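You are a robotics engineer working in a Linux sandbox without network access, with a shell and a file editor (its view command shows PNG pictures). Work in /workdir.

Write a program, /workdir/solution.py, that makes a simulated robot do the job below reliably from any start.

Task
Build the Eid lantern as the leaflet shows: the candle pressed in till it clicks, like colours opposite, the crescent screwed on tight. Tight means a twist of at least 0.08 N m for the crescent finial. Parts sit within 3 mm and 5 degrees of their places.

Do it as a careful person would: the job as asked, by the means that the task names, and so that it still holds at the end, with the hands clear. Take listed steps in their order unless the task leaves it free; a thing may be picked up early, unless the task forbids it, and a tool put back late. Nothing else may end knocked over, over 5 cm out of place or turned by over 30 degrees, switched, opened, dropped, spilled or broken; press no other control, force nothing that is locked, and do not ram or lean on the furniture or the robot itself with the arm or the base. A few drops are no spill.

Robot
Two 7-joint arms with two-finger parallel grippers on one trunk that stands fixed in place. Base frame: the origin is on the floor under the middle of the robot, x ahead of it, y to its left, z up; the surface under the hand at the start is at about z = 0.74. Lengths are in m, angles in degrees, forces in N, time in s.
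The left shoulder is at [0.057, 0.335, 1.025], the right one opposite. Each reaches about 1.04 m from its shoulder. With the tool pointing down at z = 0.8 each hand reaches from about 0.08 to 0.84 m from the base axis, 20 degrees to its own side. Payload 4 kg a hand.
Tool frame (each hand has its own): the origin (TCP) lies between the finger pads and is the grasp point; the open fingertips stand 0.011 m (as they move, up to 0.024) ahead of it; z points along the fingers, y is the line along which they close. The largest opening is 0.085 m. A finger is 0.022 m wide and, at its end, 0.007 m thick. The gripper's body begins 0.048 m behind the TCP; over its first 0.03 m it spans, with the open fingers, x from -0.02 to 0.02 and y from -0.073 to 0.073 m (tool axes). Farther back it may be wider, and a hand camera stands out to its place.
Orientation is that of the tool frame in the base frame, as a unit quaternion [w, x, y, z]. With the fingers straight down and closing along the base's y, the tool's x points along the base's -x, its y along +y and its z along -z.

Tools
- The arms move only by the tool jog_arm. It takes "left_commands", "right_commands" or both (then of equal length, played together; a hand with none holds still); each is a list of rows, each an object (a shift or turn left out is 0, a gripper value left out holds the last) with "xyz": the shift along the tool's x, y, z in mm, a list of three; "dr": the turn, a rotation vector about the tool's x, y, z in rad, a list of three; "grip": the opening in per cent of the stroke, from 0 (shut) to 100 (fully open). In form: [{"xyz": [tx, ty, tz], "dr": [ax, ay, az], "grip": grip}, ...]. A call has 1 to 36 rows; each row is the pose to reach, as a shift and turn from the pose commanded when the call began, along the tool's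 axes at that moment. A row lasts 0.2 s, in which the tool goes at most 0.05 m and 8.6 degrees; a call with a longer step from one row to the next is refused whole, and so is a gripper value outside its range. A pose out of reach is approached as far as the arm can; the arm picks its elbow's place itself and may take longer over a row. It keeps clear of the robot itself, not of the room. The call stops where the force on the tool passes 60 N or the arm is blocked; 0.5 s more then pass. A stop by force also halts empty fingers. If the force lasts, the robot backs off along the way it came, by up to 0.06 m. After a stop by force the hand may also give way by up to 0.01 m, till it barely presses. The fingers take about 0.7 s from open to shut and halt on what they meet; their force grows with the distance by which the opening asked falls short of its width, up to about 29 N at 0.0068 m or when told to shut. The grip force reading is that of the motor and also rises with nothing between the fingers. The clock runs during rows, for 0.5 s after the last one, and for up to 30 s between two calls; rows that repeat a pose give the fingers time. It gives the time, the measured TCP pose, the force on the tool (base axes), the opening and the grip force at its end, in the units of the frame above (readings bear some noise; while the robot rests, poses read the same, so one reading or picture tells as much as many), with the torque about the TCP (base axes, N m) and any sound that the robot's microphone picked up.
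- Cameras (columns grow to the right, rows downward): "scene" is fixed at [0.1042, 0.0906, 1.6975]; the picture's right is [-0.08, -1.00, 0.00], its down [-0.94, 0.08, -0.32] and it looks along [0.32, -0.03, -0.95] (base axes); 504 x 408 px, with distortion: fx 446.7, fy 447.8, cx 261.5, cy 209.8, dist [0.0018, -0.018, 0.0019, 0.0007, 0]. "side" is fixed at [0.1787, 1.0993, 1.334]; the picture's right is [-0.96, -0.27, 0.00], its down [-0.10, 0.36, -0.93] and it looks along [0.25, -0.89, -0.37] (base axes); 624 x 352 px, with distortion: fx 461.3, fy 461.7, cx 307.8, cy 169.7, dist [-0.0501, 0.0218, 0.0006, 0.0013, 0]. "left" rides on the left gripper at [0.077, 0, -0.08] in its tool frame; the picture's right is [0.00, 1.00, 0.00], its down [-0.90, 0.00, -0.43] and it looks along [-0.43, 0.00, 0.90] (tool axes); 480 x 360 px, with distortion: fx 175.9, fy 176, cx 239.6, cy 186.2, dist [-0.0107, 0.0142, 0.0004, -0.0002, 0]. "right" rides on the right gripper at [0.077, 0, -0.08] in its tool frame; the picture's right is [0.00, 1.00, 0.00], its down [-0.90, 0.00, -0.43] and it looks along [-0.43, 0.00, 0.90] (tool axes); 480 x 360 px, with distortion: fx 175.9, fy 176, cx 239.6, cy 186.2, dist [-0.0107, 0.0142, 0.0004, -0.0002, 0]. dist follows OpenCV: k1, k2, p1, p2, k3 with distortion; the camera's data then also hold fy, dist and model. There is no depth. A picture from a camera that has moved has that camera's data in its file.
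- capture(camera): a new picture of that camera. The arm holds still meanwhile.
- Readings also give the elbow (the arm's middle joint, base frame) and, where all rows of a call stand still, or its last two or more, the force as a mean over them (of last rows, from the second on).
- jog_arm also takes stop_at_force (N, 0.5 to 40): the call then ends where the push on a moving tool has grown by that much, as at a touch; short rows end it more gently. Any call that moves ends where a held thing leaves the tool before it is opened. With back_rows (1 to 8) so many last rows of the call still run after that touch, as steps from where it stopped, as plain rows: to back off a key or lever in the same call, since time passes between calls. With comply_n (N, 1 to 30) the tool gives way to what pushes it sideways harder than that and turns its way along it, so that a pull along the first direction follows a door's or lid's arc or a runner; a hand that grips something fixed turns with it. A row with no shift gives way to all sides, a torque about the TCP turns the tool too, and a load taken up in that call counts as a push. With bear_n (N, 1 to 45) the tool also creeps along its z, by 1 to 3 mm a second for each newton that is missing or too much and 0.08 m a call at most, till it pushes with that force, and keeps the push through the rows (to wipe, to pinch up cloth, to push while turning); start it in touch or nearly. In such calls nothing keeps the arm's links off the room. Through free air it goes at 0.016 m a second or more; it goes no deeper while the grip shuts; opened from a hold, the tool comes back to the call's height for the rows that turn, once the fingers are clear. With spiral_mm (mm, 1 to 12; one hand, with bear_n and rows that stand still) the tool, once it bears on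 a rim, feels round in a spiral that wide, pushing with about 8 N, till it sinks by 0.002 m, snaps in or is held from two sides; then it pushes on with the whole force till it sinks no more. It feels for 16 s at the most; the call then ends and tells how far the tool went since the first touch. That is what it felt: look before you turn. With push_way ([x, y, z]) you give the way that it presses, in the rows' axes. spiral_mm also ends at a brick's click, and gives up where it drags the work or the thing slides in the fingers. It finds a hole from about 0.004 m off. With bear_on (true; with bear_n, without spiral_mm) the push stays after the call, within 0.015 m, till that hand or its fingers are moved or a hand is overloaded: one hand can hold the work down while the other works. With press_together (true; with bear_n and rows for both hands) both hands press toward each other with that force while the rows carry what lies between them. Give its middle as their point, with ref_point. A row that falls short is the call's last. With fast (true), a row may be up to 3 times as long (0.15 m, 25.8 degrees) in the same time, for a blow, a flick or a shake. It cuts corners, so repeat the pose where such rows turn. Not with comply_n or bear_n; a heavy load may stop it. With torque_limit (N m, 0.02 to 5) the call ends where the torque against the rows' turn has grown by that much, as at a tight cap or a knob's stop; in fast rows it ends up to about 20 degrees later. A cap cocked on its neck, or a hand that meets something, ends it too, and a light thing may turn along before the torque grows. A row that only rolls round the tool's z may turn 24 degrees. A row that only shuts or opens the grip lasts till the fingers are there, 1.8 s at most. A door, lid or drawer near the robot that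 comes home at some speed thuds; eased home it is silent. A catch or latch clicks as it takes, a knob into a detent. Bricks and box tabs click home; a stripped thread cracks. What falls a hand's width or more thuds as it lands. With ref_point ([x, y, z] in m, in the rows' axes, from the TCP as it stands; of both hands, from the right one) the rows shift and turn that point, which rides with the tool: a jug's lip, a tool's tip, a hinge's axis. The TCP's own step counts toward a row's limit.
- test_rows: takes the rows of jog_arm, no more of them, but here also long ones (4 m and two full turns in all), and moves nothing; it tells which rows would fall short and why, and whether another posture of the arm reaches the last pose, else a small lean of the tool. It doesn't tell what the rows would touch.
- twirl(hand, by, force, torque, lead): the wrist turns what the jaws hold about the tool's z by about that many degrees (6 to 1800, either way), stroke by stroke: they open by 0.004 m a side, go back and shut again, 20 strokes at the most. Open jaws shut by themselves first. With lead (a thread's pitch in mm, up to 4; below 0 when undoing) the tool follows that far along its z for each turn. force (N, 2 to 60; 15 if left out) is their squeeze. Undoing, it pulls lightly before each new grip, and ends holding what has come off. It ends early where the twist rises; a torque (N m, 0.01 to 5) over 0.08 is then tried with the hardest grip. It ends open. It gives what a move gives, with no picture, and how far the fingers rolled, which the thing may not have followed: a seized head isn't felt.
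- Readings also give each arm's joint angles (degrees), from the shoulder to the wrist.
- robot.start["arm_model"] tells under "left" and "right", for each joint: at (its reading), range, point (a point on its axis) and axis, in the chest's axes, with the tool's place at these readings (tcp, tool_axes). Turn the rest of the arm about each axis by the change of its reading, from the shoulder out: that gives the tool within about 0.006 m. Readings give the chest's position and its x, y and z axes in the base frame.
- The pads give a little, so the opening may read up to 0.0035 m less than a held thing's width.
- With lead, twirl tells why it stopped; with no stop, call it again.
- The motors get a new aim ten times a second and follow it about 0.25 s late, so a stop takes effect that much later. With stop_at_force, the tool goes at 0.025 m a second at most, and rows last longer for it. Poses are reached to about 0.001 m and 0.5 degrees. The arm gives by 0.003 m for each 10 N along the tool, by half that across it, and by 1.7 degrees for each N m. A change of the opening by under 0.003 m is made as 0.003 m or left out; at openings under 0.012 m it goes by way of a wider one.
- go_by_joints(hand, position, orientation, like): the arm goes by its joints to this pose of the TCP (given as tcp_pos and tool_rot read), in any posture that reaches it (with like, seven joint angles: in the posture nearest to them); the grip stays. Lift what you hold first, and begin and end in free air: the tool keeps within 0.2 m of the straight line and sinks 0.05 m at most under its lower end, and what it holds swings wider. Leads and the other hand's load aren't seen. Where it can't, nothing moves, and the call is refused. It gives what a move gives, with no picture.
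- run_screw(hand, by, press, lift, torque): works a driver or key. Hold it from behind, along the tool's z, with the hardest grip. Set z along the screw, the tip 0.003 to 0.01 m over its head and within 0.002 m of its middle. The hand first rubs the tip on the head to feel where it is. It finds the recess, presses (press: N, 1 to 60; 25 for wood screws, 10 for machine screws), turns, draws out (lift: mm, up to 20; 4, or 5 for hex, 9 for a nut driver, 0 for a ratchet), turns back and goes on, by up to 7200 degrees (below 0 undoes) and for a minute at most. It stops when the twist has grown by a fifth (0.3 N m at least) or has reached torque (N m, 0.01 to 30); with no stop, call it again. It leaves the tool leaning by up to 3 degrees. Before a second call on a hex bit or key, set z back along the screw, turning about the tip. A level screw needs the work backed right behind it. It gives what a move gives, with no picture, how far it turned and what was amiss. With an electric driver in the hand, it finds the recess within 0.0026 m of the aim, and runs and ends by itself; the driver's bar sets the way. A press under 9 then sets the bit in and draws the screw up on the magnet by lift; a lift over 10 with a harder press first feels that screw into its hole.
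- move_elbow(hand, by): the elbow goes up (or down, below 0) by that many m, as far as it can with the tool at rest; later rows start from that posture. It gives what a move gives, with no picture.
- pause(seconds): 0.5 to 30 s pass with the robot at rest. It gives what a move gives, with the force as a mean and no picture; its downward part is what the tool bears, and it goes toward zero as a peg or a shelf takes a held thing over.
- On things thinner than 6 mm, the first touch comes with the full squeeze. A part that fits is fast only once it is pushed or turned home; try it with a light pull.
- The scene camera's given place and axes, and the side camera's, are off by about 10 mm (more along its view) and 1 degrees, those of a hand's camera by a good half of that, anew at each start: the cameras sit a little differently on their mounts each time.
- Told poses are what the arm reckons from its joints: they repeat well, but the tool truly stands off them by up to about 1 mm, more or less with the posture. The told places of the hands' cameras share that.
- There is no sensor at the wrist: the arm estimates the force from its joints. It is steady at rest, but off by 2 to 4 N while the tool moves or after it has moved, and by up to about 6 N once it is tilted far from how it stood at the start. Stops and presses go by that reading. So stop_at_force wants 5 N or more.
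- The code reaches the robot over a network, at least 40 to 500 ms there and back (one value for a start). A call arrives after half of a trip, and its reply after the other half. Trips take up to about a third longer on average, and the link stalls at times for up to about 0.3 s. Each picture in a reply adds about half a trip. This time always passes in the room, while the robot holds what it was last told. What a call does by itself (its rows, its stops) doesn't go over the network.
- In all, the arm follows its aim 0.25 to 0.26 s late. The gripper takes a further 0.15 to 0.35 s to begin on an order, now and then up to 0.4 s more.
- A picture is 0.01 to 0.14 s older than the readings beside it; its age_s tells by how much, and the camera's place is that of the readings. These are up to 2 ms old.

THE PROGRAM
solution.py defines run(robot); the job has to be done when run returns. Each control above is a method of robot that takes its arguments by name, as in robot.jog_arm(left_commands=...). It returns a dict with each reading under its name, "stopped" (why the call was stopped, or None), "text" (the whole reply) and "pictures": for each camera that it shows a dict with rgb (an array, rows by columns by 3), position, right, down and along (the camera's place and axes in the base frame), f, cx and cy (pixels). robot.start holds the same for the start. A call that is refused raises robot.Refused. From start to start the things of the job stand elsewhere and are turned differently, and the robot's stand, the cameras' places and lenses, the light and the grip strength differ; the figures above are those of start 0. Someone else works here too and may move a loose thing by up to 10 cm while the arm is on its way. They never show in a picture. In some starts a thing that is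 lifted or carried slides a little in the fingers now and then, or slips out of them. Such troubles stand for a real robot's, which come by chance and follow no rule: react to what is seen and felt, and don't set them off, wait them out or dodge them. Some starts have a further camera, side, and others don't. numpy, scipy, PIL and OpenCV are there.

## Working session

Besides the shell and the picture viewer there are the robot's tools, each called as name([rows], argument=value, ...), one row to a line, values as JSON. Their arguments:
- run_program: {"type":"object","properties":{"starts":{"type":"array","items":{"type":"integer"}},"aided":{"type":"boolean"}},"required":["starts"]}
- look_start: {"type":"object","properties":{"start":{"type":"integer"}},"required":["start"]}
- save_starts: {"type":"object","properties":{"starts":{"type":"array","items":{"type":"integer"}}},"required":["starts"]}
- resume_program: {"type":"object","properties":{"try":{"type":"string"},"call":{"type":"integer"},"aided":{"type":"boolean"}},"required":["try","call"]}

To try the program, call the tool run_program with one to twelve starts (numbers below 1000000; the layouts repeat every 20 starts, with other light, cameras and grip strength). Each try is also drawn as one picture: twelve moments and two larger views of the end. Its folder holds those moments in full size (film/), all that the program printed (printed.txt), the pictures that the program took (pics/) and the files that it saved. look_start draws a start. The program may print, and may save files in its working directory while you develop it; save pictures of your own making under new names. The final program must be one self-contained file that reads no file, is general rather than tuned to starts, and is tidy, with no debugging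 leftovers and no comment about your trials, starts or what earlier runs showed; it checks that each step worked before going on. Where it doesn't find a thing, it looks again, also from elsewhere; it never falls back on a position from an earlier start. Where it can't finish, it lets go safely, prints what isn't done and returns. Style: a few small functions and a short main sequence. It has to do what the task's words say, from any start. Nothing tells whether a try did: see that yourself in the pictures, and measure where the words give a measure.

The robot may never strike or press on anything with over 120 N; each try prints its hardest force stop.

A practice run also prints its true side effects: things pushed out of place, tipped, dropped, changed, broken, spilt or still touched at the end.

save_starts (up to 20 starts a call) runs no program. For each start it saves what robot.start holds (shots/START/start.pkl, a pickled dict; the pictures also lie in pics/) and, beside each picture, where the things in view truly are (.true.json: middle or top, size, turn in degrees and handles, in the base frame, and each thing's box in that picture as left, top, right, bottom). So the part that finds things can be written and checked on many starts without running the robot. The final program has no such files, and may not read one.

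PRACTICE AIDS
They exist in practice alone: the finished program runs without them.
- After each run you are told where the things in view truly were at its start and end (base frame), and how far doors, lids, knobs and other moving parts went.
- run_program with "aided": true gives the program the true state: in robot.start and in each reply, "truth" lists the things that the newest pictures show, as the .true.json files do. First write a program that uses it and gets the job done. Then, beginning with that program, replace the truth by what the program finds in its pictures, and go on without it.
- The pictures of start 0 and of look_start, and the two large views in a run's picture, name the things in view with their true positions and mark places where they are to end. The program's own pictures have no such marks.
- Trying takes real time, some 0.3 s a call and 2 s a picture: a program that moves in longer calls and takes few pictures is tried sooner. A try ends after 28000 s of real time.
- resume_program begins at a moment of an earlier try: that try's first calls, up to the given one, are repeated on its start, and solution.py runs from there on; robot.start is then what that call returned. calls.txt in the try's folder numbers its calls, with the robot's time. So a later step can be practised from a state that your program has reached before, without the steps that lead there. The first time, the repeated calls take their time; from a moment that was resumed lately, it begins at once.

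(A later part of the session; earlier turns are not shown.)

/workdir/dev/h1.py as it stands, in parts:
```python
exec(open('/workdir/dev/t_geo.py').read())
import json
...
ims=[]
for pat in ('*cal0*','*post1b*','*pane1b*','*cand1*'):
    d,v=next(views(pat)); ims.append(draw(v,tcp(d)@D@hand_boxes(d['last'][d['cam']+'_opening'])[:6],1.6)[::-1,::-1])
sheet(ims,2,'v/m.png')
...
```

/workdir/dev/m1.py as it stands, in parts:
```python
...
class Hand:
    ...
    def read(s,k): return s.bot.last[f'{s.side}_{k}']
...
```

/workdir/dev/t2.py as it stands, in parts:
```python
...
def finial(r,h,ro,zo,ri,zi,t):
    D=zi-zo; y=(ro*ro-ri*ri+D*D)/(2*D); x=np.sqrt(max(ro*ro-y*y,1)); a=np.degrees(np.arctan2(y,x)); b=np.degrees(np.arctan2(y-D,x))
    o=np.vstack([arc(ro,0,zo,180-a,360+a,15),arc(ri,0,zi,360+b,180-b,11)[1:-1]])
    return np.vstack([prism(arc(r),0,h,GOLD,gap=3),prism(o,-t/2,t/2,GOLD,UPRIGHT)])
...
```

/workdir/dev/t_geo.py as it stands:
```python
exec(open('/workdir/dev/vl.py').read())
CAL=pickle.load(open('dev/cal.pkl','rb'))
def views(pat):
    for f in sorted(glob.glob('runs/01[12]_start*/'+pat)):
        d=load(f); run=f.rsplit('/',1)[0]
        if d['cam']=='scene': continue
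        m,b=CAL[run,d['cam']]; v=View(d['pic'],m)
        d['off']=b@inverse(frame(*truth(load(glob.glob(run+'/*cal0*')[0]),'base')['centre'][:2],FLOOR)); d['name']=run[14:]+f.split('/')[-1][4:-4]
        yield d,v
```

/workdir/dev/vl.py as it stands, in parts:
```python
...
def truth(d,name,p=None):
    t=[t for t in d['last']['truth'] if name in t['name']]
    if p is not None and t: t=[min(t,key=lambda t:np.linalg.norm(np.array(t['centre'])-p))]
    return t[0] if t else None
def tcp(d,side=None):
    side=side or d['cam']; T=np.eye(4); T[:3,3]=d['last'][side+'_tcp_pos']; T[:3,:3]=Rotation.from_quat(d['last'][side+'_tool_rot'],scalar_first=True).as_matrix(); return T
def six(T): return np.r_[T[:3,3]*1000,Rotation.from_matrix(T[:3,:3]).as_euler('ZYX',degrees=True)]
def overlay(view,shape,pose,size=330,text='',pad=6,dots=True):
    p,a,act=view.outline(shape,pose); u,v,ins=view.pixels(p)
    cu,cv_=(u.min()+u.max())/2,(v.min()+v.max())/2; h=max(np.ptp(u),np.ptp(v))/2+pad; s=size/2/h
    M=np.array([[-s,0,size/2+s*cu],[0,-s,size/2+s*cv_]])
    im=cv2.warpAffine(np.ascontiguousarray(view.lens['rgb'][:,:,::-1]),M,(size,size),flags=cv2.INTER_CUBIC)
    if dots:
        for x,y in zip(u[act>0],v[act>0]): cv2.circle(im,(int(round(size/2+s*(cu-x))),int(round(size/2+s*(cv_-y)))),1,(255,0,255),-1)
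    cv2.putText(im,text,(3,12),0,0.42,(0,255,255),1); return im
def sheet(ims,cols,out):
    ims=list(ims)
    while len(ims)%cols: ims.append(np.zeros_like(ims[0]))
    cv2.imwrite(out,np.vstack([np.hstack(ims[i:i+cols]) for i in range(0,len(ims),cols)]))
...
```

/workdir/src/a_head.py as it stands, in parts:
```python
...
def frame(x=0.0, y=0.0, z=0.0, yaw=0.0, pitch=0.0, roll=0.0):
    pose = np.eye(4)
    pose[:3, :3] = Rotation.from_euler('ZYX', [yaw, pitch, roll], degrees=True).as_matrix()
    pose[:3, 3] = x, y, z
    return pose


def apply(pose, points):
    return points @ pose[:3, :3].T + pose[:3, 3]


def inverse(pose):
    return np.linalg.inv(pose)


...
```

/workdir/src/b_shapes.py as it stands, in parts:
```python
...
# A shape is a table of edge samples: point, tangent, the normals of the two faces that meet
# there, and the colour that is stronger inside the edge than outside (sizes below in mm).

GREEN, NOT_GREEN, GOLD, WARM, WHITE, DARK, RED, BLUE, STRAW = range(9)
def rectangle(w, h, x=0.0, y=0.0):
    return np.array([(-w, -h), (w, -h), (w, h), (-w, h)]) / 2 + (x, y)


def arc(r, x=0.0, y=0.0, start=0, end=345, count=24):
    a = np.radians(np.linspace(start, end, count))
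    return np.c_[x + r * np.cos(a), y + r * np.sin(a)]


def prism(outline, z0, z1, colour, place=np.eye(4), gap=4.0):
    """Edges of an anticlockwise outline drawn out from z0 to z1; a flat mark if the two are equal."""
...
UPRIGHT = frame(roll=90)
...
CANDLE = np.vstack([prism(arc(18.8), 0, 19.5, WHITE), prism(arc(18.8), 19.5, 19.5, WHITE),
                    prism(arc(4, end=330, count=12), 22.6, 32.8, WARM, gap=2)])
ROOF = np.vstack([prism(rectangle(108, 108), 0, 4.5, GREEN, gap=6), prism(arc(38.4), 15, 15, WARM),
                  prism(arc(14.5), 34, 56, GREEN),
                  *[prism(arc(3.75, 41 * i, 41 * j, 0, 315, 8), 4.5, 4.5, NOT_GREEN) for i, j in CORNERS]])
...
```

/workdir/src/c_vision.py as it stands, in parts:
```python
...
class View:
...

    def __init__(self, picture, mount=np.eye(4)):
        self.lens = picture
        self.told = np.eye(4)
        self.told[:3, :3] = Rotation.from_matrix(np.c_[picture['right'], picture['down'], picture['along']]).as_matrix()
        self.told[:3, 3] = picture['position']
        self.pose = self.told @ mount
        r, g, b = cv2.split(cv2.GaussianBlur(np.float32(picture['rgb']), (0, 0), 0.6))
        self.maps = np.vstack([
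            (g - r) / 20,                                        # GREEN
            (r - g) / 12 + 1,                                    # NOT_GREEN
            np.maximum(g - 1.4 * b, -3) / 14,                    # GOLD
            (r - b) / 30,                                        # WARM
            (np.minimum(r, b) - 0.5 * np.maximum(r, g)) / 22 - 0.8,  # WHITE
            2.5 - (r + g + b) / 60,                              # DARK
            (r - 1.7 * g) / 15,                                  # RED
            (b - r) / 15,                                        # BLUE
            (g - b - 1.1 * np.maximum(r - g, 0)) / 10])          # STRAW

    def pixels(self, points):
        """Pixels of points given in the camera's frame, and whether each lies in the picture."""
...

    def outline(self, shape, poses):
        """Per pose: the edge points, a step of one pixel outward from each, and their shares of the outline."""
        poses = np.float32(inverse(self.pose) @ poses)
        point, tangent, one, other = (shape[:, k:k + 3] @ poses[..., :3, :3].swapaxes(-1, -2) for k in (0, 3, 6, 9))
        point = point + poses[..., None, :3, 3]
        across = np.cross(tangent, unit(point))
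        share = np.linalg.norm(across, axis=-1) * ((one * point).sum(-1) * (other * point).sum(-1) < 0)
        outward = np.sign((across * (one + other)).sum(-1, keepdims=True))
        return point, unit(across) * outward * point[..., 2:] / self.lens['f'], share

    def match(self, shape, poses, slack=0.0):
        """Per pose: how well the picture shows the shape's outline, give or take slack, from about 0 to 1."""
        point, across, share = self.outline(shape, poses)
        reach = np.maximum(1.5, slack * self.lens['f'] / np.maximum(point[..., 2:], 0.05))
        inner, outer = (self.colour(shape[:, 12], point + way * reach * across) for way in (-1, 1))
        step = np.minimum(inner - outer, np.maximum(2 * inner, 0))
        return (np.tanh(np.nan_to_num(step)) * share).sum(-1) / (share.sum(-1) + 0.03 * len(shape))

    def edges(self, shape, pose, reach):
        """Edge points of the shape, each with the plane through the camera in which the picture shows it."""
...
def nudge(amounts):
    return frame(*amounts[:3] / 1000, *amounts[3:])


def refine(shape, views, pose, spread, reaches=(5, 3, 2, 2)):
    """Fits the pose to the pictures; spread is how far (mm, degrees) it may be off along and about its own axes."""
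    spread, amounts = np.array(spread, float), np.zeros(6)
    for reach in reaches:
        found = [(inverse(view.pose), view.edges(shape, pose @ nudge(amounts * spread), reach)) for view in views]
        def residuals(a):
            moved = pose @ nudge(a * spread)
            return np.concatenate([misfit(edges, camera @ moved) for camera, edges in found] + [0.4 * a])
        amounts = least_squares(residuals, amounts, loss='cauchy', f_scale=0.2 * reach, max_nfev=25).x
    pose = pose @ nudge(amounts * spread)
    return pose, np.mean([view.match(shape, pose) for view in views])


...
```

View /workdir/v/m.png

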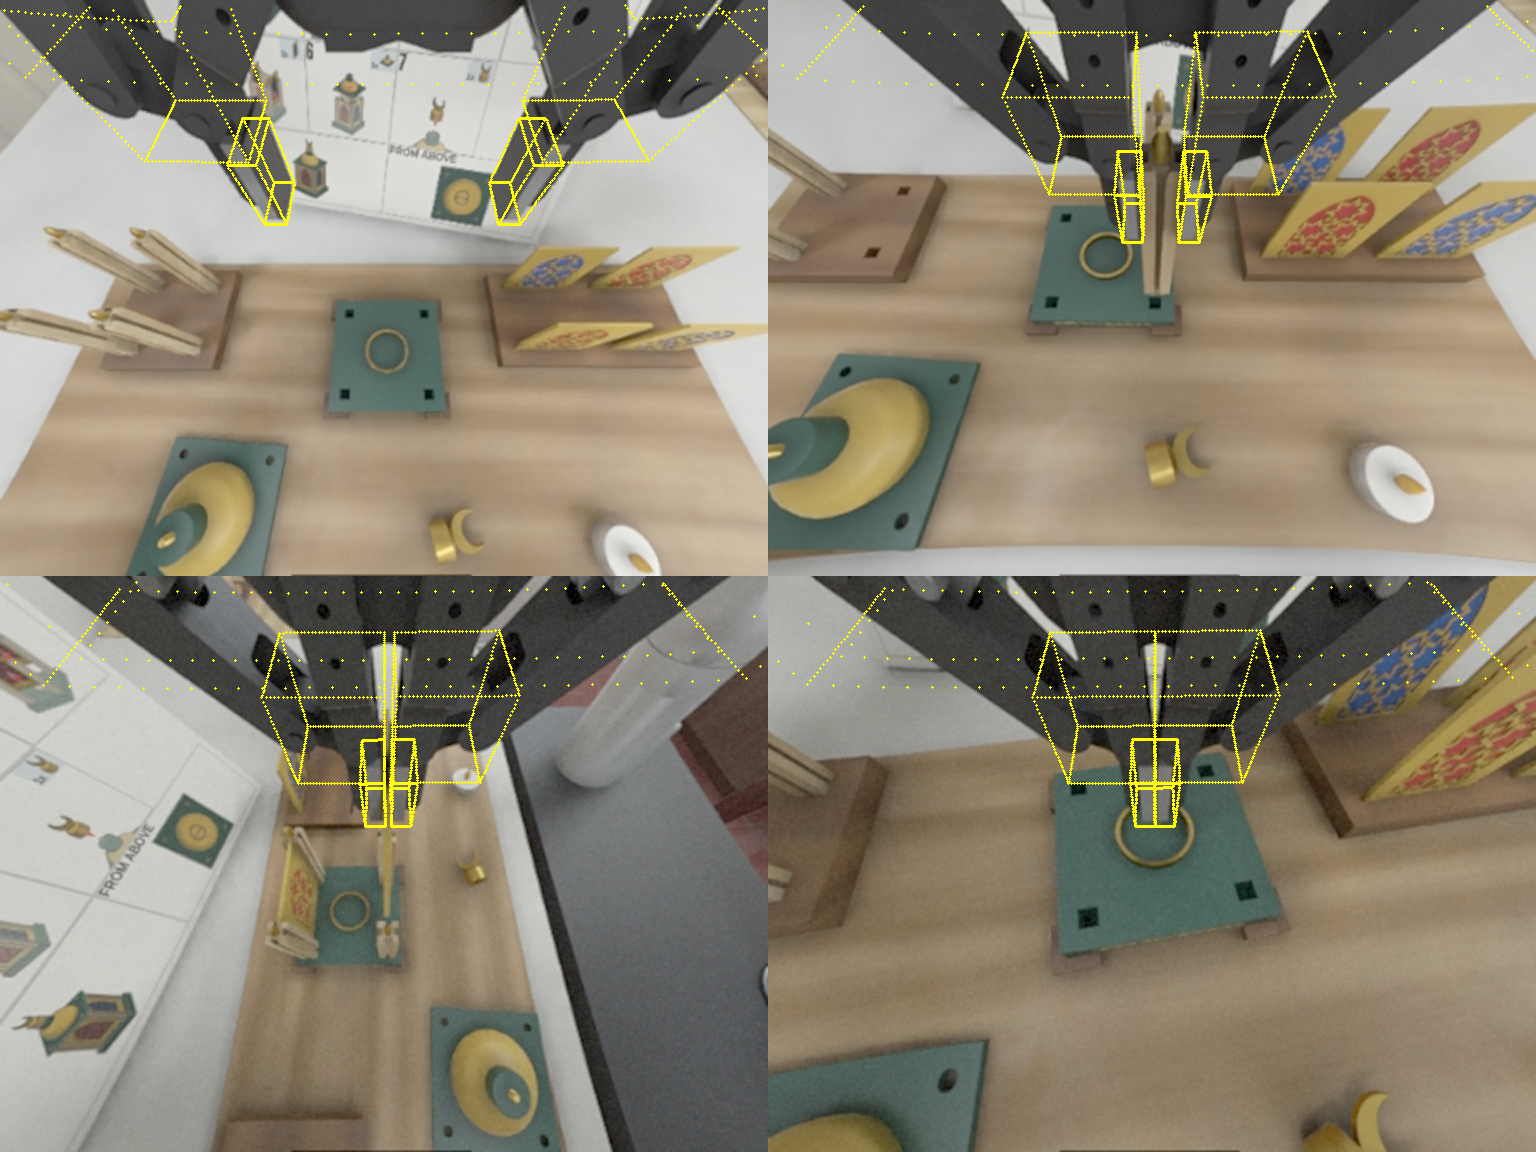

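View /workdir/v/n.png

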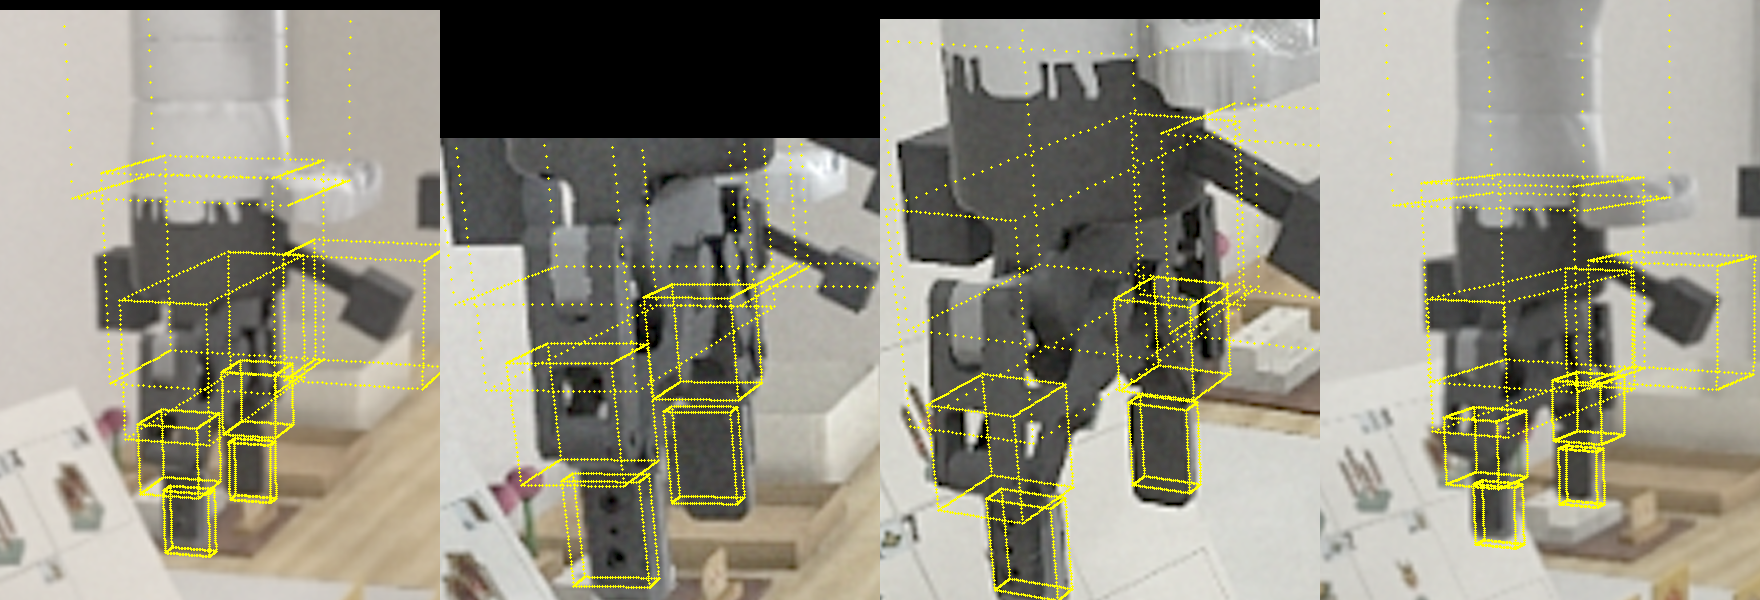

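View /workdir/v/o.png

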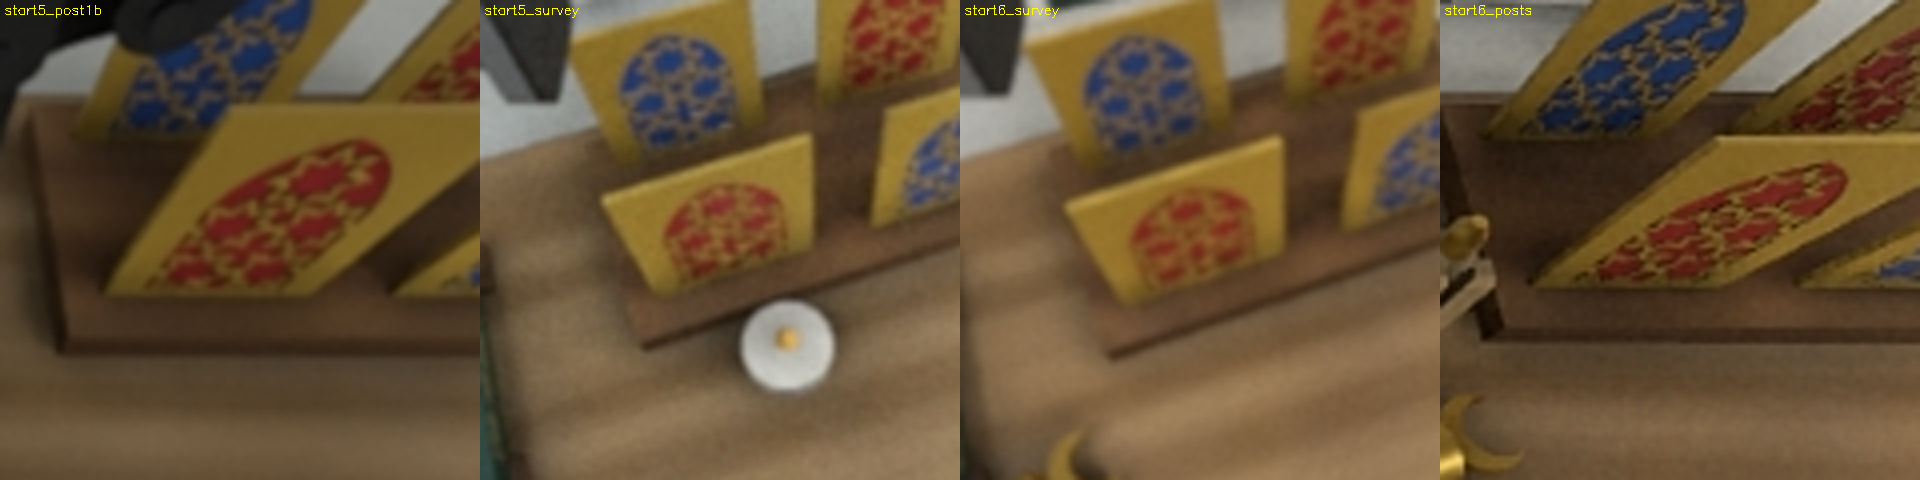

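```bash
cd /workdir && cat > dev/h2.py <<'E'
exec(open('/workdir/dev/t_geo.py').read())
def rect(v,pose,xs,zs,y):
    X,Z=np.meshgrid(xs,zs); P=np.stack([X,np.full_like(X,y),Z],-1)/1000
    u,w,_=v.pixels(apply(inverse(v.pose)@pose,P))
    return cv2.remap(np.ascontiguousarray(v.lens['rgb'][:,:,::-1]),np.float32(u),np.float32(w),cv2.INTER_CUBIC)
def grid(im,x0,z1,s):
    for x in range(-40,41,10): cv2.line(im,(int((x-x0)*s),0),(int((x-x0)*s),8),(255,255,255),1)
    for z in range(-20,121,10):
        cv2.line(im,(0,int((z1-z)*s)),(10,int((z1-z)*s)),(255,255,255),1); cv2.putText(im,str(z),(12,int((z1-z)*s)+4),0,0.35,(255,255,255),1)
    return im
ims=[]
for d,v in list(views('*post1b*'))[:6]:
    b=np.array(truth(d,'base')['centre']); t=truth(d,'red',b+[0,-0.17,0]); c=t['centre']
    ims.append(grid(rect(v,d['off']@frame(c[0],c[1],BOARD,-90),np.arange(-45,45,.3),np.arange(120,-15,-.3),-1.5),-45,120,1/.3))
for d,v in list(views('*post1b*'))[:6]:
    t=truth(d,'post',tcp(d)[:3,3]-[0,0,.04]); c=t['centre']
    ims.append(grid(rect(v,d['off']@frame(c[0],c[1],c[2]-0.05,-90),np.arange(-45,45,.3),np.arange(120,-15,-.3),-8),-45,120,1/.3))
sheet(ims,6,'v/m.png')
E
python3 dev/h2.py
```

```text
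(no output)
```

View /workdir/v/m.png

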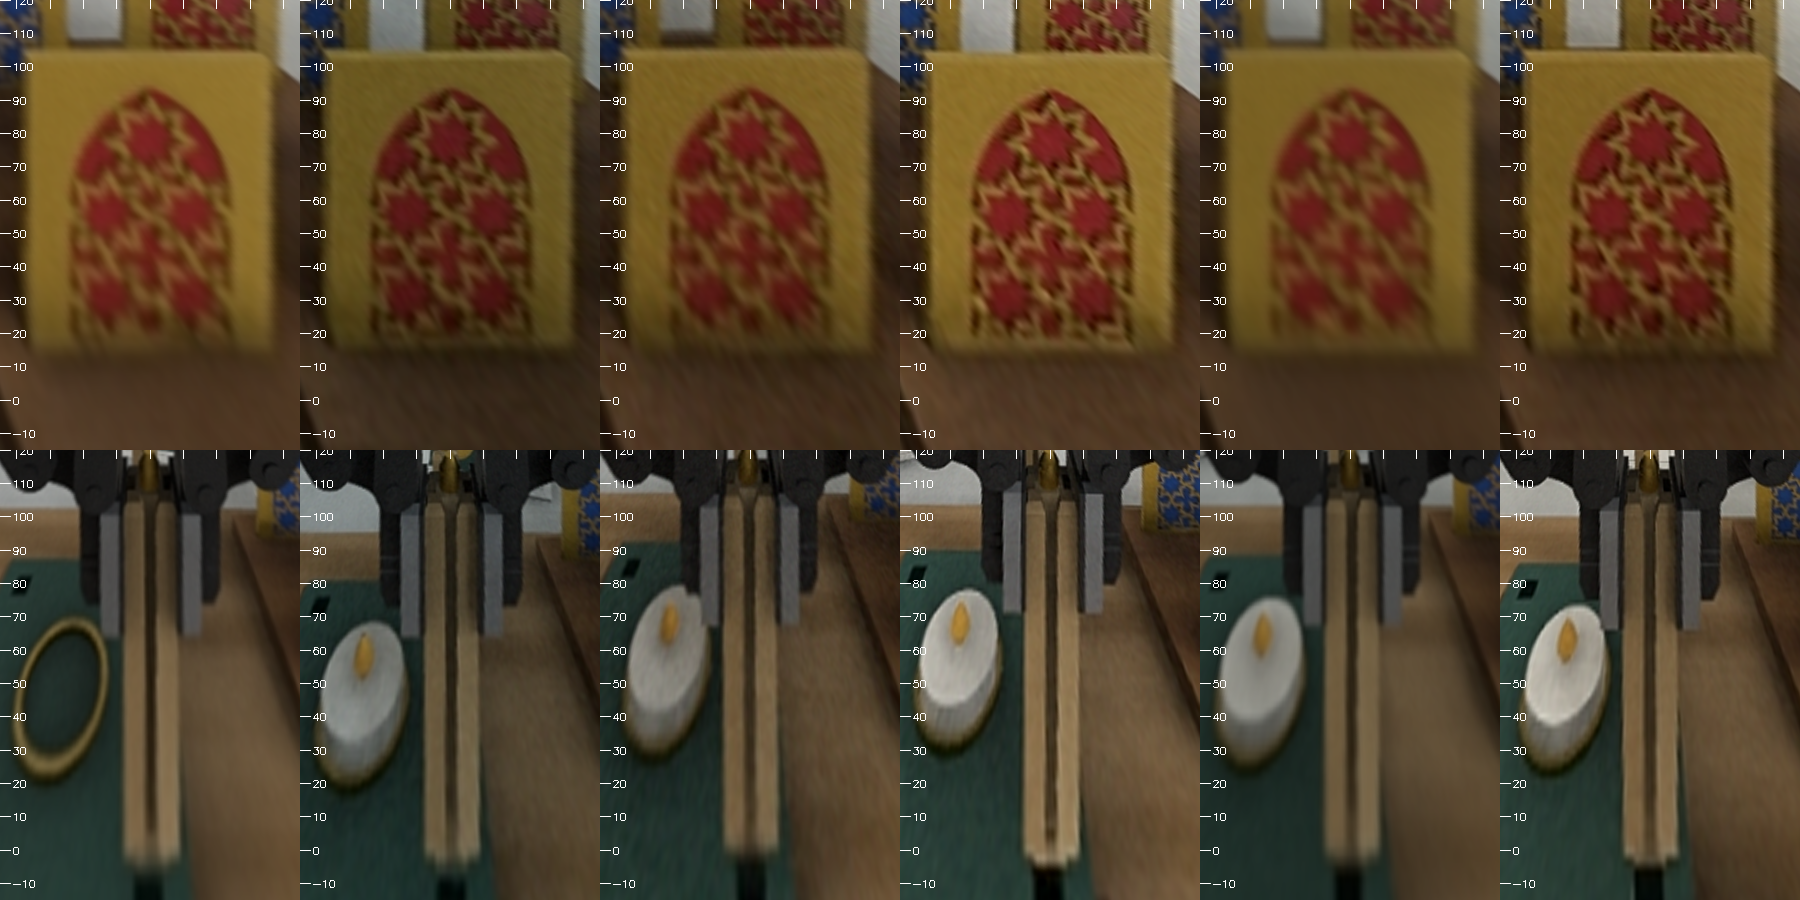

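```bash
cd /workdir && cp -r src dev/src_old && cat > src/a_head.py <<'E'
"""Builds the Eid lantern: candle, four posts, red panes, blue panes, roof, crescent finial.

Poses are 4 x 4 matrices in the bench frame: its origin lies on the floor under the lantern's base
and its x points away from the robot. Poses are in metres and degrees, the sizes of things in mm.
"""
import itertools
from dataclasses import dataclass, replace

import cv2
import numpy as np
from scipy.optimize import least_squares
from scipy.spatial.transform import Rotation

TABLE, BOARD, RACK, FLOOR, EAVES = 0.740, 0.746, 0.762, 0.766, 0.870  # FLOOR is the top of the lantern's base
UP = np.array([0.0, 0.0, 1.0])
CORNERS = [(1, -1), (-1, -1), (1, 1), (-1, 1)]


class Missed(Exception):
    """An attempt failed; another one may succeed."""


# ---------------------------------------------------------------- poses and boxes

def frame(x=0.0, y=0.0, z=0.0, yaw=0.0, pitch=0.0, roll=0.0):
    pose = np.eye(4)
    pose[:3, :3] = Rotation.from_euler('ZYX', [yaw, pitch, roll], degrees=True).as_matrix()
    pose[:3, 3] = x, y, z
    return pose


def apply(pose, points):
    return points @ pose[:3, :3].T + pose[:3, 3]


def inverse(pose):
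    return np.linalg.inv(pose)


def unit(v):
    return v / (np.linalg.norm(v, axis=-1, keepdims=True) + 1e-12)


def distance(one, other):
    return np.linalg.norm(one[:3, 3] - other[:3, 3])


def turns(step, end=360):
    return np.array([frame(yaw=yaw) for yaw in np.arange(0, end, step)])


def box(width, depth, z0, z1, x=0.0, y=0.0):
    """A box, as the map that takes the cube from -1 to 1 onto it."""
    size = np.diag([width / 2000, depth / 2000, (z1 - z0) / 2000, 1])
    return (frame(x / 1000, y / 1000, (z0 + z1) / 2000) @ size)[None]


def gap(boxes, others):
    """The least distance between two sets of boxes; below 0 where they overlap."""
    one, other = np.broadcast_arrays(boxes.reshape(-1, 1, 4, 4), others)
    sides = np.concatenate([one[..., :3, :3], other[..., :3, :3]], -1).swapaxes(-1, -2)
    across = np.cross(sides[..., :3, None, :], sides[..., None, 3:, :]).reshape(*sides.shape[:2], 9, 3)
    axes = unit(np.concatenate([sides, across + 1e-9], -2))
    apart = abs(axes @ (one - other)[..., :3, 3:])[..., 0] - abs(axes @ sides.swapaxes(-1, -2)).sum(-1)
    return apart.max(-1).min()


def hidden(eye, points, boxes):
    """Per point: whether one of the boxes stands between the eye and it."""
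    into = inverse(boxes)
    start, ray = (into @ np.r_[eye, 1])[:, None, :3], (points - eye) @ into[:, :3, :3].swapaxes(1, 2) + 1e-9
    low, high = (-1 - start) / ray, (1 - start) / ray
    enter, leave = np.minimum(low, high).max(-1), np.maximum(low, high).min(-1)
    return ((0 < enter) & (enter < np.minimum(leave, 0.985))).any(0)


E
python3 - <<'E'
import re
s=open('/workdir/src/b_shapes.py').read()
s=s.replace("(sizes below in mm)","").replace("than outside .","than outside.")
s=s.rstrip('\n')+'''
POST = np.vstack([prism(rectangle(16, 16), 0, 104, STRAW), prism(arc(3, end=315, count=8), 104, 113, GOLD, gap=2),
                  *[prism(rectangle(3.4, 92, y=50), 8, 8, DARK, turn @ UPRIGHT, gap=8) for turn in turns(90)]])
ARCH = np.vstack([arc(32, -8, 62, 0, 75.5, 6), arc(32, 8, 62, 119.6, 180, 5), [(-24, 12), (24, 12)]])


def pane(colour):
    windows = [prism(ARCH, 1.5, 1.5, colour, turn @ UPRIGHT) for turn in turns(180)]
    return np.vstack([prism(rectangle(72, 102, y=51), -1.5, 1.5, GOLD, UPRIGHT), *windows])


'''
open('/workdir/src/b_shapes.py','w').write(s)
s=open('/workdir/src/c_vision.py').read()
s=s.replace('''    def __init__(self, picture, mount=np.eye(4)):
        self.lens = picture
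''','''    def __init__(self, picture, mount=np.eye(4), screens=np.empty((0, 4, 4))):
        self.lens, self.screens = picture, screens
''')
s=s.replace('''        share = np.linalg.norm(across, axis=-1) * ((one * point).sum(-1) * (other * point).sum(-1) < 0)
''','''        front, back = (one * point).sum(-1) < 0, (other * point).sum(-1) < 0
        solid = (shape[:, 6:9] * shape[:, 9:12]).sum(-1) > -0.99
        share = np.linalg.norm(across, axis=-1) * ((front != back) & (front | solid))
''')
s=s.replace('''    def outline(self''','''    def bare(self, shape, pose):
        """The shape with those edges blanked that known things hide."""
        shape = shape.copy()
        shape[hidden(self.pose[:3, 3], apply(pose, shape[:, :3]), self.screens), 3:6] = 0
        return shape

    def outline(self''')
s=s.replace('''    spread, amounts = np.array(spread, float), np.zeros(6)
    for reach in reaches:
        found = [(inverse(view.pose), view.edges(shape, pose @ nudge(amounts * spread), reach)) for view in views]
''','''    spread, amounts = np.array(spread, float), np.zeros(6)
    sights = [(view, view.bare(shape, pose)) for view in views]
    for reach in reaches:
        found = [(inverse(view.pose), view.edges(seen, pose @ nudge(amounts * spread), reach)) for view, seen in sights]
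''')
s=s.replace("np.mean([view.match(shape, pose) for view in views])","np.mean([view.match(seen, pose) for view, seen in sights])")
open('/workdir/src/c_vision.py','w').write(s)
E
cat > dev/t4.py <<'E'
exec(open('/workdir/dev/t_geo.py').read())
D=np.diag([-1,1,-1,1.])
def hand_boxes(opening):
    h=opening*500; t=24.5-13.5*(h/42.5)**2.2
    f=np.vstack([box(22,9,-t,12-t,y=h+4.5),box(22,14,12-t,36-t,y=h+7),box(28,30,36-t,66-t,y=h+15)])
    return np.vstack([f,frame(yaw=180)@f,box(40,146,48,110),box(95,76,75,160,x=8),box(65,36,68,135,x=-72),box(96,96,150,360)])
FIX=np.vstack([box(110,105,746,762,40,237.5),box(110,200,746,762,40,-220),box(112,112,746,766)])
BOX={'post':(np.vstack([box(16,16,0,104),box(6,6,-14,114)]),-0.050),'pane':(box(72,3,0,102),-0.051),'candle':(box(36,36,0,22),-0.0185),
     'roof':(np.vstack([box(108,108,0,5),box(70,70,0,28),box(28,28,0,58)]),-0.0325)}
def tpose(d,t):
    k=[k for k in BOX if k in t['name']][0]; return d['off']@frame(*t['centre'],t['yaw'])@frame(z=BOX[k][1])
def screens(d,skip=None):
    b=CAL[glob.glob('runs/01[12]_start'+d['name'].split('_')[0][5:])[0],d['cam']][1]
    out=[tcp(d)@D@hand_boxes(d['last'][d['cam']+'_opening']),frame(b[0,3],b[1,3])@FIX]
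    for t in d['last']['truth']:
        k=[k for k in BOX if k in t['name']]
        if k and t is not skip: out.append(tpose(d,t)@BOX[k[0]][0])
    return np.vstack(out)
def report(name,r):
    r=np.array(r); print(name,len(r),'mean',r.mean(0),'sd',r.std(0),'max',abs(r[:,:-1]).max(0),'minscore %.2f'%r[:,-1].min())
rng=np.random.default_rng(0)
E
cat > dev/t5.py <<'E'
exec(open('/workdir/dev/t4.py').read())
ims=[]
for w,pats,spread,noise in (('post',['*post?pre*'],[1.5,1.5,0,1,0,0],[1,1,0,0,0,0]),('post',['*post?b*'],[0.7,0.3,8,0,1,0],[.5,0,3,0,.5,0]),('pane',['*pane?pre*'],[1.5,1.5,0,0.5,0,0],[1,1,0,0,0,0]),('pane',['*pane?b*'],[0.7,0.5,8,0,1,0],[.5,0,3,0,.5,0]),('candle',['*cand1*'],[1,1,8,0,0,0],[.5,.5,3,0,0,0]),('roof',['*roofb*'],[1.5,1.5,8,3,1,1],[.5,.5,3,1,0,0])):
    r=[]
    for pat in pats:
        for d,v in views(pat):
            T=tcp(d); t=truth(d,w,T[:3,3]-[0,0,.05+0.06*('pre' in pat)])
            if t is None or np.hypot(*(t['centre']-T[:3,3])[:2])>0.01: continue
            shape={'post':POST,'candle':CANDLE,'roof':ROOF}.get(w); shape=pane(RED if 'red' in t['name'] else BLUE) if shape is None else shape
            P=tpose(d,t); k=max(turns(90) if w!='pane' else turns(180),key=lambda q:((P@q)[:3,0]@(T@D)[:3,0])); P=P@k
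            v.screens=screens(d,t); Q,sc=refine(shape,[v],P@nudge(rng.normal(size=6)*noise),spread)
            e=six(inverse(P)@Q); tip=apply(inverse(P)@Q,np.array([0,0,0.095]))*1000-[0,0,95]; r.append(np.r_[e[:5],tip[0],sc])
            if len(r)%9==1: ims.append(overlay(v,v.bare(shape,Q),Q,300,d['name']+' %.2f'%sc))
    report(w+pats[0],r)
sheet(ims,6,'v/m.png')
E
python3 dev/t5.py
```

```text
Traceback (most recent call last):
  File "/workdir/dev/t5.py", line 11, in <module>
    v.screens=screens(d,t); Q,sc=refine(shape,[v],P@nudge(rng.normal(size=6)*noise),spread)
              ~~~~~~~^^^^^
  File "<string>", line 13, in screens
IndexError: list index out of range
```

```bash
cd /workdir && sed -i "s/d\['name'\]=run\[14:\]/d['run']=run; d['name']=run[14:]/" dev/t_geo.py && sed -i "s/b=CAL\[glob.glob.*/b=CAL[d['run'],d['cam']][1]/" dev/t4.py && python3 dev/t5.py
```

```text
post*post?pre* 36 mean [ 0.08 -0.35  0.   -0.16  0.    0.08  0.48] sd [0.71 0.36 0.   0.38 0.   0.71 0.07] max [2.01 1.19 0.   1.37 0.   2.01] minscore 0.34
post*post?b* 36 mean [-3.07  0.15  1.8   0.    0.17 -2.79  0.37] sd [1.15 0.35 2.37 0.   1.45 2.96 0.09] max [4.75 0.93 5.89 0.   5.37 9.99] minscore 0.15
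pane*pane?pre* 36 mean [ 0.28  0.05  0.   -0.12  0.    0.28  0.44] sd [2.86 0.49 0.   0.93 0.   2.86 0.13] max [14.95  1.28  0.    2.35  0.   14.95] minscore 0.29
pane*pane?b* 36 mean [-0.92  0.06  2.81 -0.   -0.89 -2.39  0.4 ] sd [3.06 0.49 7.13 0.   2.6  5.18 0.14] max [17.85  1.15 19.34  0.    8.78 18.83] minscore 0.20
candle*cand1* 8 mean [ 1.26 -0.41 -1.64  0.    0.    1.26  0.6 ] sd [0.62 0.7  0.53 0.   0.   0.62 0.06] max [2.23 1.4  2.76 0.   0.   2.23] minscore 0.47
roof*roofb* 8 mean [ 0.12  0.2   0.09  0.05 -0.35 -0.46  0.59] sd [0.4  0.35 0.35 0.33 0.36 0.62 0.02] max [0.58 0.62 0.68 0.49 0.81 1.23] minscore 0.55
```

View /workdir/v/m.png

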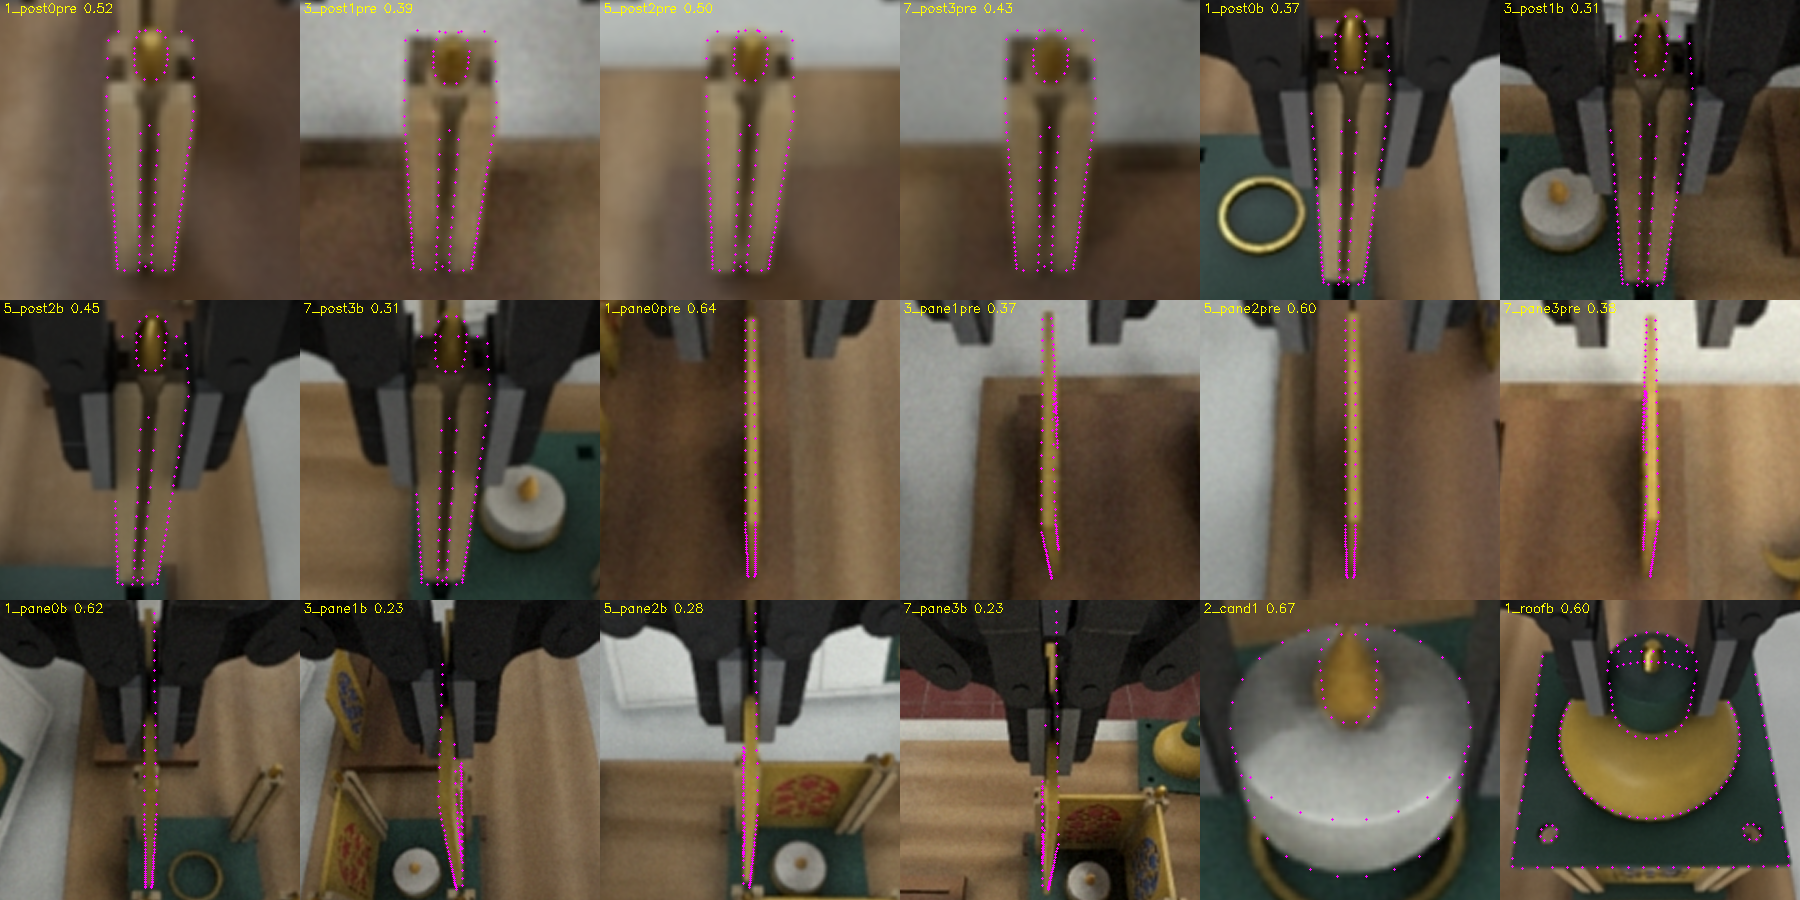

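```bash
cd /workdir && cat > dev/t6.py <<'E'
exec(open('/workdir/dev/t4.py').read())
PIN=np.vstack([prism(arc(3, end=315, count=8), 104, 113, GOLD, gap=2)])
def slide(marks,v,P):
    poses=np.array([frame(z=-z/1000)@P for z in np.arange(-3,20,0.5)]); s=v.match(marks,poses); return poses[s.argmax()],s.max()
for w,pa,pb,shape,marks,h in (('post','*post?a*','*post?b*',POST,PIN,0),('candle','*cand0*','*cand1*',CANDLE,CANDLE,0),('roof','*roofa*','*roofb*',ROOF,ROOF,0)):
    r=[]
    for (da,va),(db,vb) in zip(views(pa),views(pb)):
        Ta,Tb=tcp(da)@D,tcp(db)@D; t=truth(da,w,Ta[:3,3]-[0,0,.05]); t2=truth(db,w,Tb[:3,3]-[0,0,.05])
        if t is None or np.hypot(*(t['centre']-Ta[:3,3])[:2])>0.01: continue
        P=tpose(da,t); P=P@max(turns(90),key=lambda q:((P@q)[:3,0]@Ta[:3,0])); P[:2,3]=Ta[:2,3]
        if w=='candle': P[:3,:3]=frame(yaw=six(Ta)[3])[:3,:3]
        va.screens=screens(da,t); Q,sc=refine(shape,[va],P,[2,2,0,3*(w=='roof'),0,0]); G=inverse(Ta)@Q; y0=G[1,3]*1000; G[1,3]=0
        vb.screens=screens(db,t2); Q,s2=slide(marks,vb,Tb@G)
        b=CAL[db['run'],db['cam']][1]; vb.screens=np.vstack([vb.screens[:10],vb.screens[13:],Q@BOX[w][0]])
        B,s3=refine(PLINTH,[vb],b,[1,1,0,0.5,0,0],(3,2,2))
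        tb=truth(db,'base'); TB=frame(*tb['centre'][:2],FLOOR,tb['yaw']+90); TP=inverse(db['off'])@tpose(db,t2)
        true=(inverse(TB)@TP)[:3,3]; R=Tb[:3,:3].T*1000
        r.append(np.r_[R@((inverse(B)@Q)[:3,3]-true),(R@((inverse(b)@Q)[:3,3]-true))[:2],y0,sc,s2,s3])
    print('      local x y z | fixed x y | y0 | scores'); report(w,r); print('  min scores',np.array(r)[:,-3:].min(0))
E
python3 dev/t6.py
```

```text
      local x y z | fixed x y | y0 | scores
post 36 mean [-0.65 -0.63 -0.06 -0.45 -0.43  0.2   0.48  0.73  0.64] sd [0.66 0.59 0.63 0.67 0.48 0.35 0.04 0.07 0.12] max [2.12 2.04 1.4  1.86 1.36 0.76 0.57 0.82] minscore 0.34
  min scores [0.4  0.54 0.34]
      local x y z | fixed x y | y0 | scores
candle 9 mean [12.37 23.77 -1.4  12.44 23.81  0.1   0.49  0.48  0.66] sd [38.68 67.41  6.07 38.69 67.5   0.45  0.12  0.2   0.04] max [121.74 214.41  18.36 121.86 214.73   0.96   0.67   0.68] minscore 0.61
  min scores [ 0.2  -0.05  0.61]
      local x y z | fixed x y | y0 | scores
roof 8 mean [-0.97 -0.1  -0.16 -0.12 -0.09  0.13  0.59  0.48  0.46] sd [0.44 0.6  0.66 0.32 0.51 0.37 0.02 0.03 0.05] max [1.4  1.09 1.3  0.59 0.9  0.7  0.64 0.52] minscore 0.34
  min scores [0.55 0.43 0.34]
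```

```bash
cd /workdir && cat > dev/t6.py <<'E'
exec(open('/workdir/dev/t4.py').read())
PIN=np.vstack([prism(arc(3, end=315, count=8), 104, 113, GOLD, gap=2)])
def slide(marks,v,P):
    poses=np.array([frame(z=-z/1000)@P for z in np.arange(-3,20,0.5)]); s=v.match(marks,poses); return poses[s.argmax()],s.max()
for w,pa,pb,shape,marks,h in (('post','*post?a*','*post?b*',POST,PIN,0),('post','*post?a*','*post?c*',POST,PIN,0),('candle','*cand0*','*cand1*',CANDLE,CANDLE,0)):
    r=[]
    for (da,va),(db,vb) in zip(views(pa),views(pb)):
        Ta,Tb=tcp(da)@D,tcp(db)@D; t=truth(da,w,Ta[:3,3]-[0,0,.05]); t2=truth(db,w,Tb[:3,3]-[0,0,.05])
        if t is None or np.hypot(*(t['centre']-Ta[:3,3])[:2])>0.01 or da['last'][da['cam']+'_opening']<0.01: continue
        P=tpose(da,t); P=P@max(turns(90),key=lambda q:((P@q)[:3,0]@Ta[:3,0])); P[:2,3]=Ta[:2,3]
        if w=='candle': P[:3,:3]=frame(yaw=six(Ta)[3])[:3,:3]
        va.screens=screens(da,t)[6:]; Q,sc=refine(shape,[va],P,[2,2,0,3*(w=='roof'),0,0]); G=inverse(Ta)@Q; y0=G[1,3]*1000
        vb.screens=screens(db,t2); Q,s2=slide(marks,vb,Tb@G); full=vb.screens; vb.screens=full[6:]
        Q,s2=refine(shape,[vb],Q,[0,1,0,0,0,0.5*(w=='post')],(3,2,2)); vb.screens=full
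        b=CAL[db['run'],db['cam']][1]; vb.screens=np.vstack([vb.screens[:10],vb.screens[13:],Q@BOX[w][0]])
        B,s3=refine(PLINTH,[vb],b,[1,1,0,0.5,0,0],(3,2,2))
        tb=truth(db,'base'); TB=frame(*tb['centre'][:2],FLOOR,tb['yaw']+90); TP=inverse(db['off'])@tpose(db,t2)
        true=(inverse(TB)@TP)[:3,3]; R=Tb[:3,:3].T*1000
        if 'c*' in pb: true[:2]=np.sign(true[:2])*0.041; true[2]=0
        r.append(np.r_[R@((inverse(B)@Q)[:3,3]-true),(R@((inverse(b)@Q)[:3,3]-true))[:2],y0,(inverse(Tb)@Q)[1,3]*1000,G[0,3]*1000,sc,s2,s3])
        if 'v' in sys.argv: print(db['name'],r[-1])
    print('      local x y z | fixed x y | y0 y1 x0| scores'); report(w,r); print('  min scores',np.array(r)[:,-3:].min(0))
E
python3 dev/t6.py
```

```text
      local x y z | fixed x y | y0 y1 x0| scores
post 36 mean [-0.64 -0.06 -0.12 -0.44  0.13  0.2   0.57 -0.12  0.47  0.34  0.63] sd [0.66 0.4  0.63 0.67 0.37 0.35 0.34 0.77 0.05 0.09 0.12] max [2.12 0.8  1.2  1.86 0.91 0.76 1.32 2.12 0.57 0.53] minscore 0.32
  min scores [0.35 0.16 0.32]
      local x y z | fixed x y | y0 y1 x0| scores
post 36 mean [-0.24  0.13  2.54 -0.14  0.32  0.2   0.42 -0.12  0.47  0.34  0.54] sd [ 1.48  0.43 14.76  1.53  0.54  0.35  0.36  0.77  0.05  0.08  0.18] max [ 8.12  2.39 89.82  8.22  2.5   0.76  0.96  2.12  0.57  0.53] minscore 0.12
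  min scores [0.35 0.19 0.12]
      local x y z | fixed x y | y0 y1 x0| scores
candle 8 mean [-1.31 -0.23  0.72 -1.23 -0.22  0.08 -0.16 -1.74  0.47  0.55  0.65] sd [1.   0.31 0.97 0.89 0.35 0.47 0.34 2.57 0.11 0.08 0.04] max [3.02 0.86 2.2  2.92 0.98 0.96 0.64 8.27 0.56 0.69] minscore 0.61
  min scores [0.2  0.44 0.61]
```

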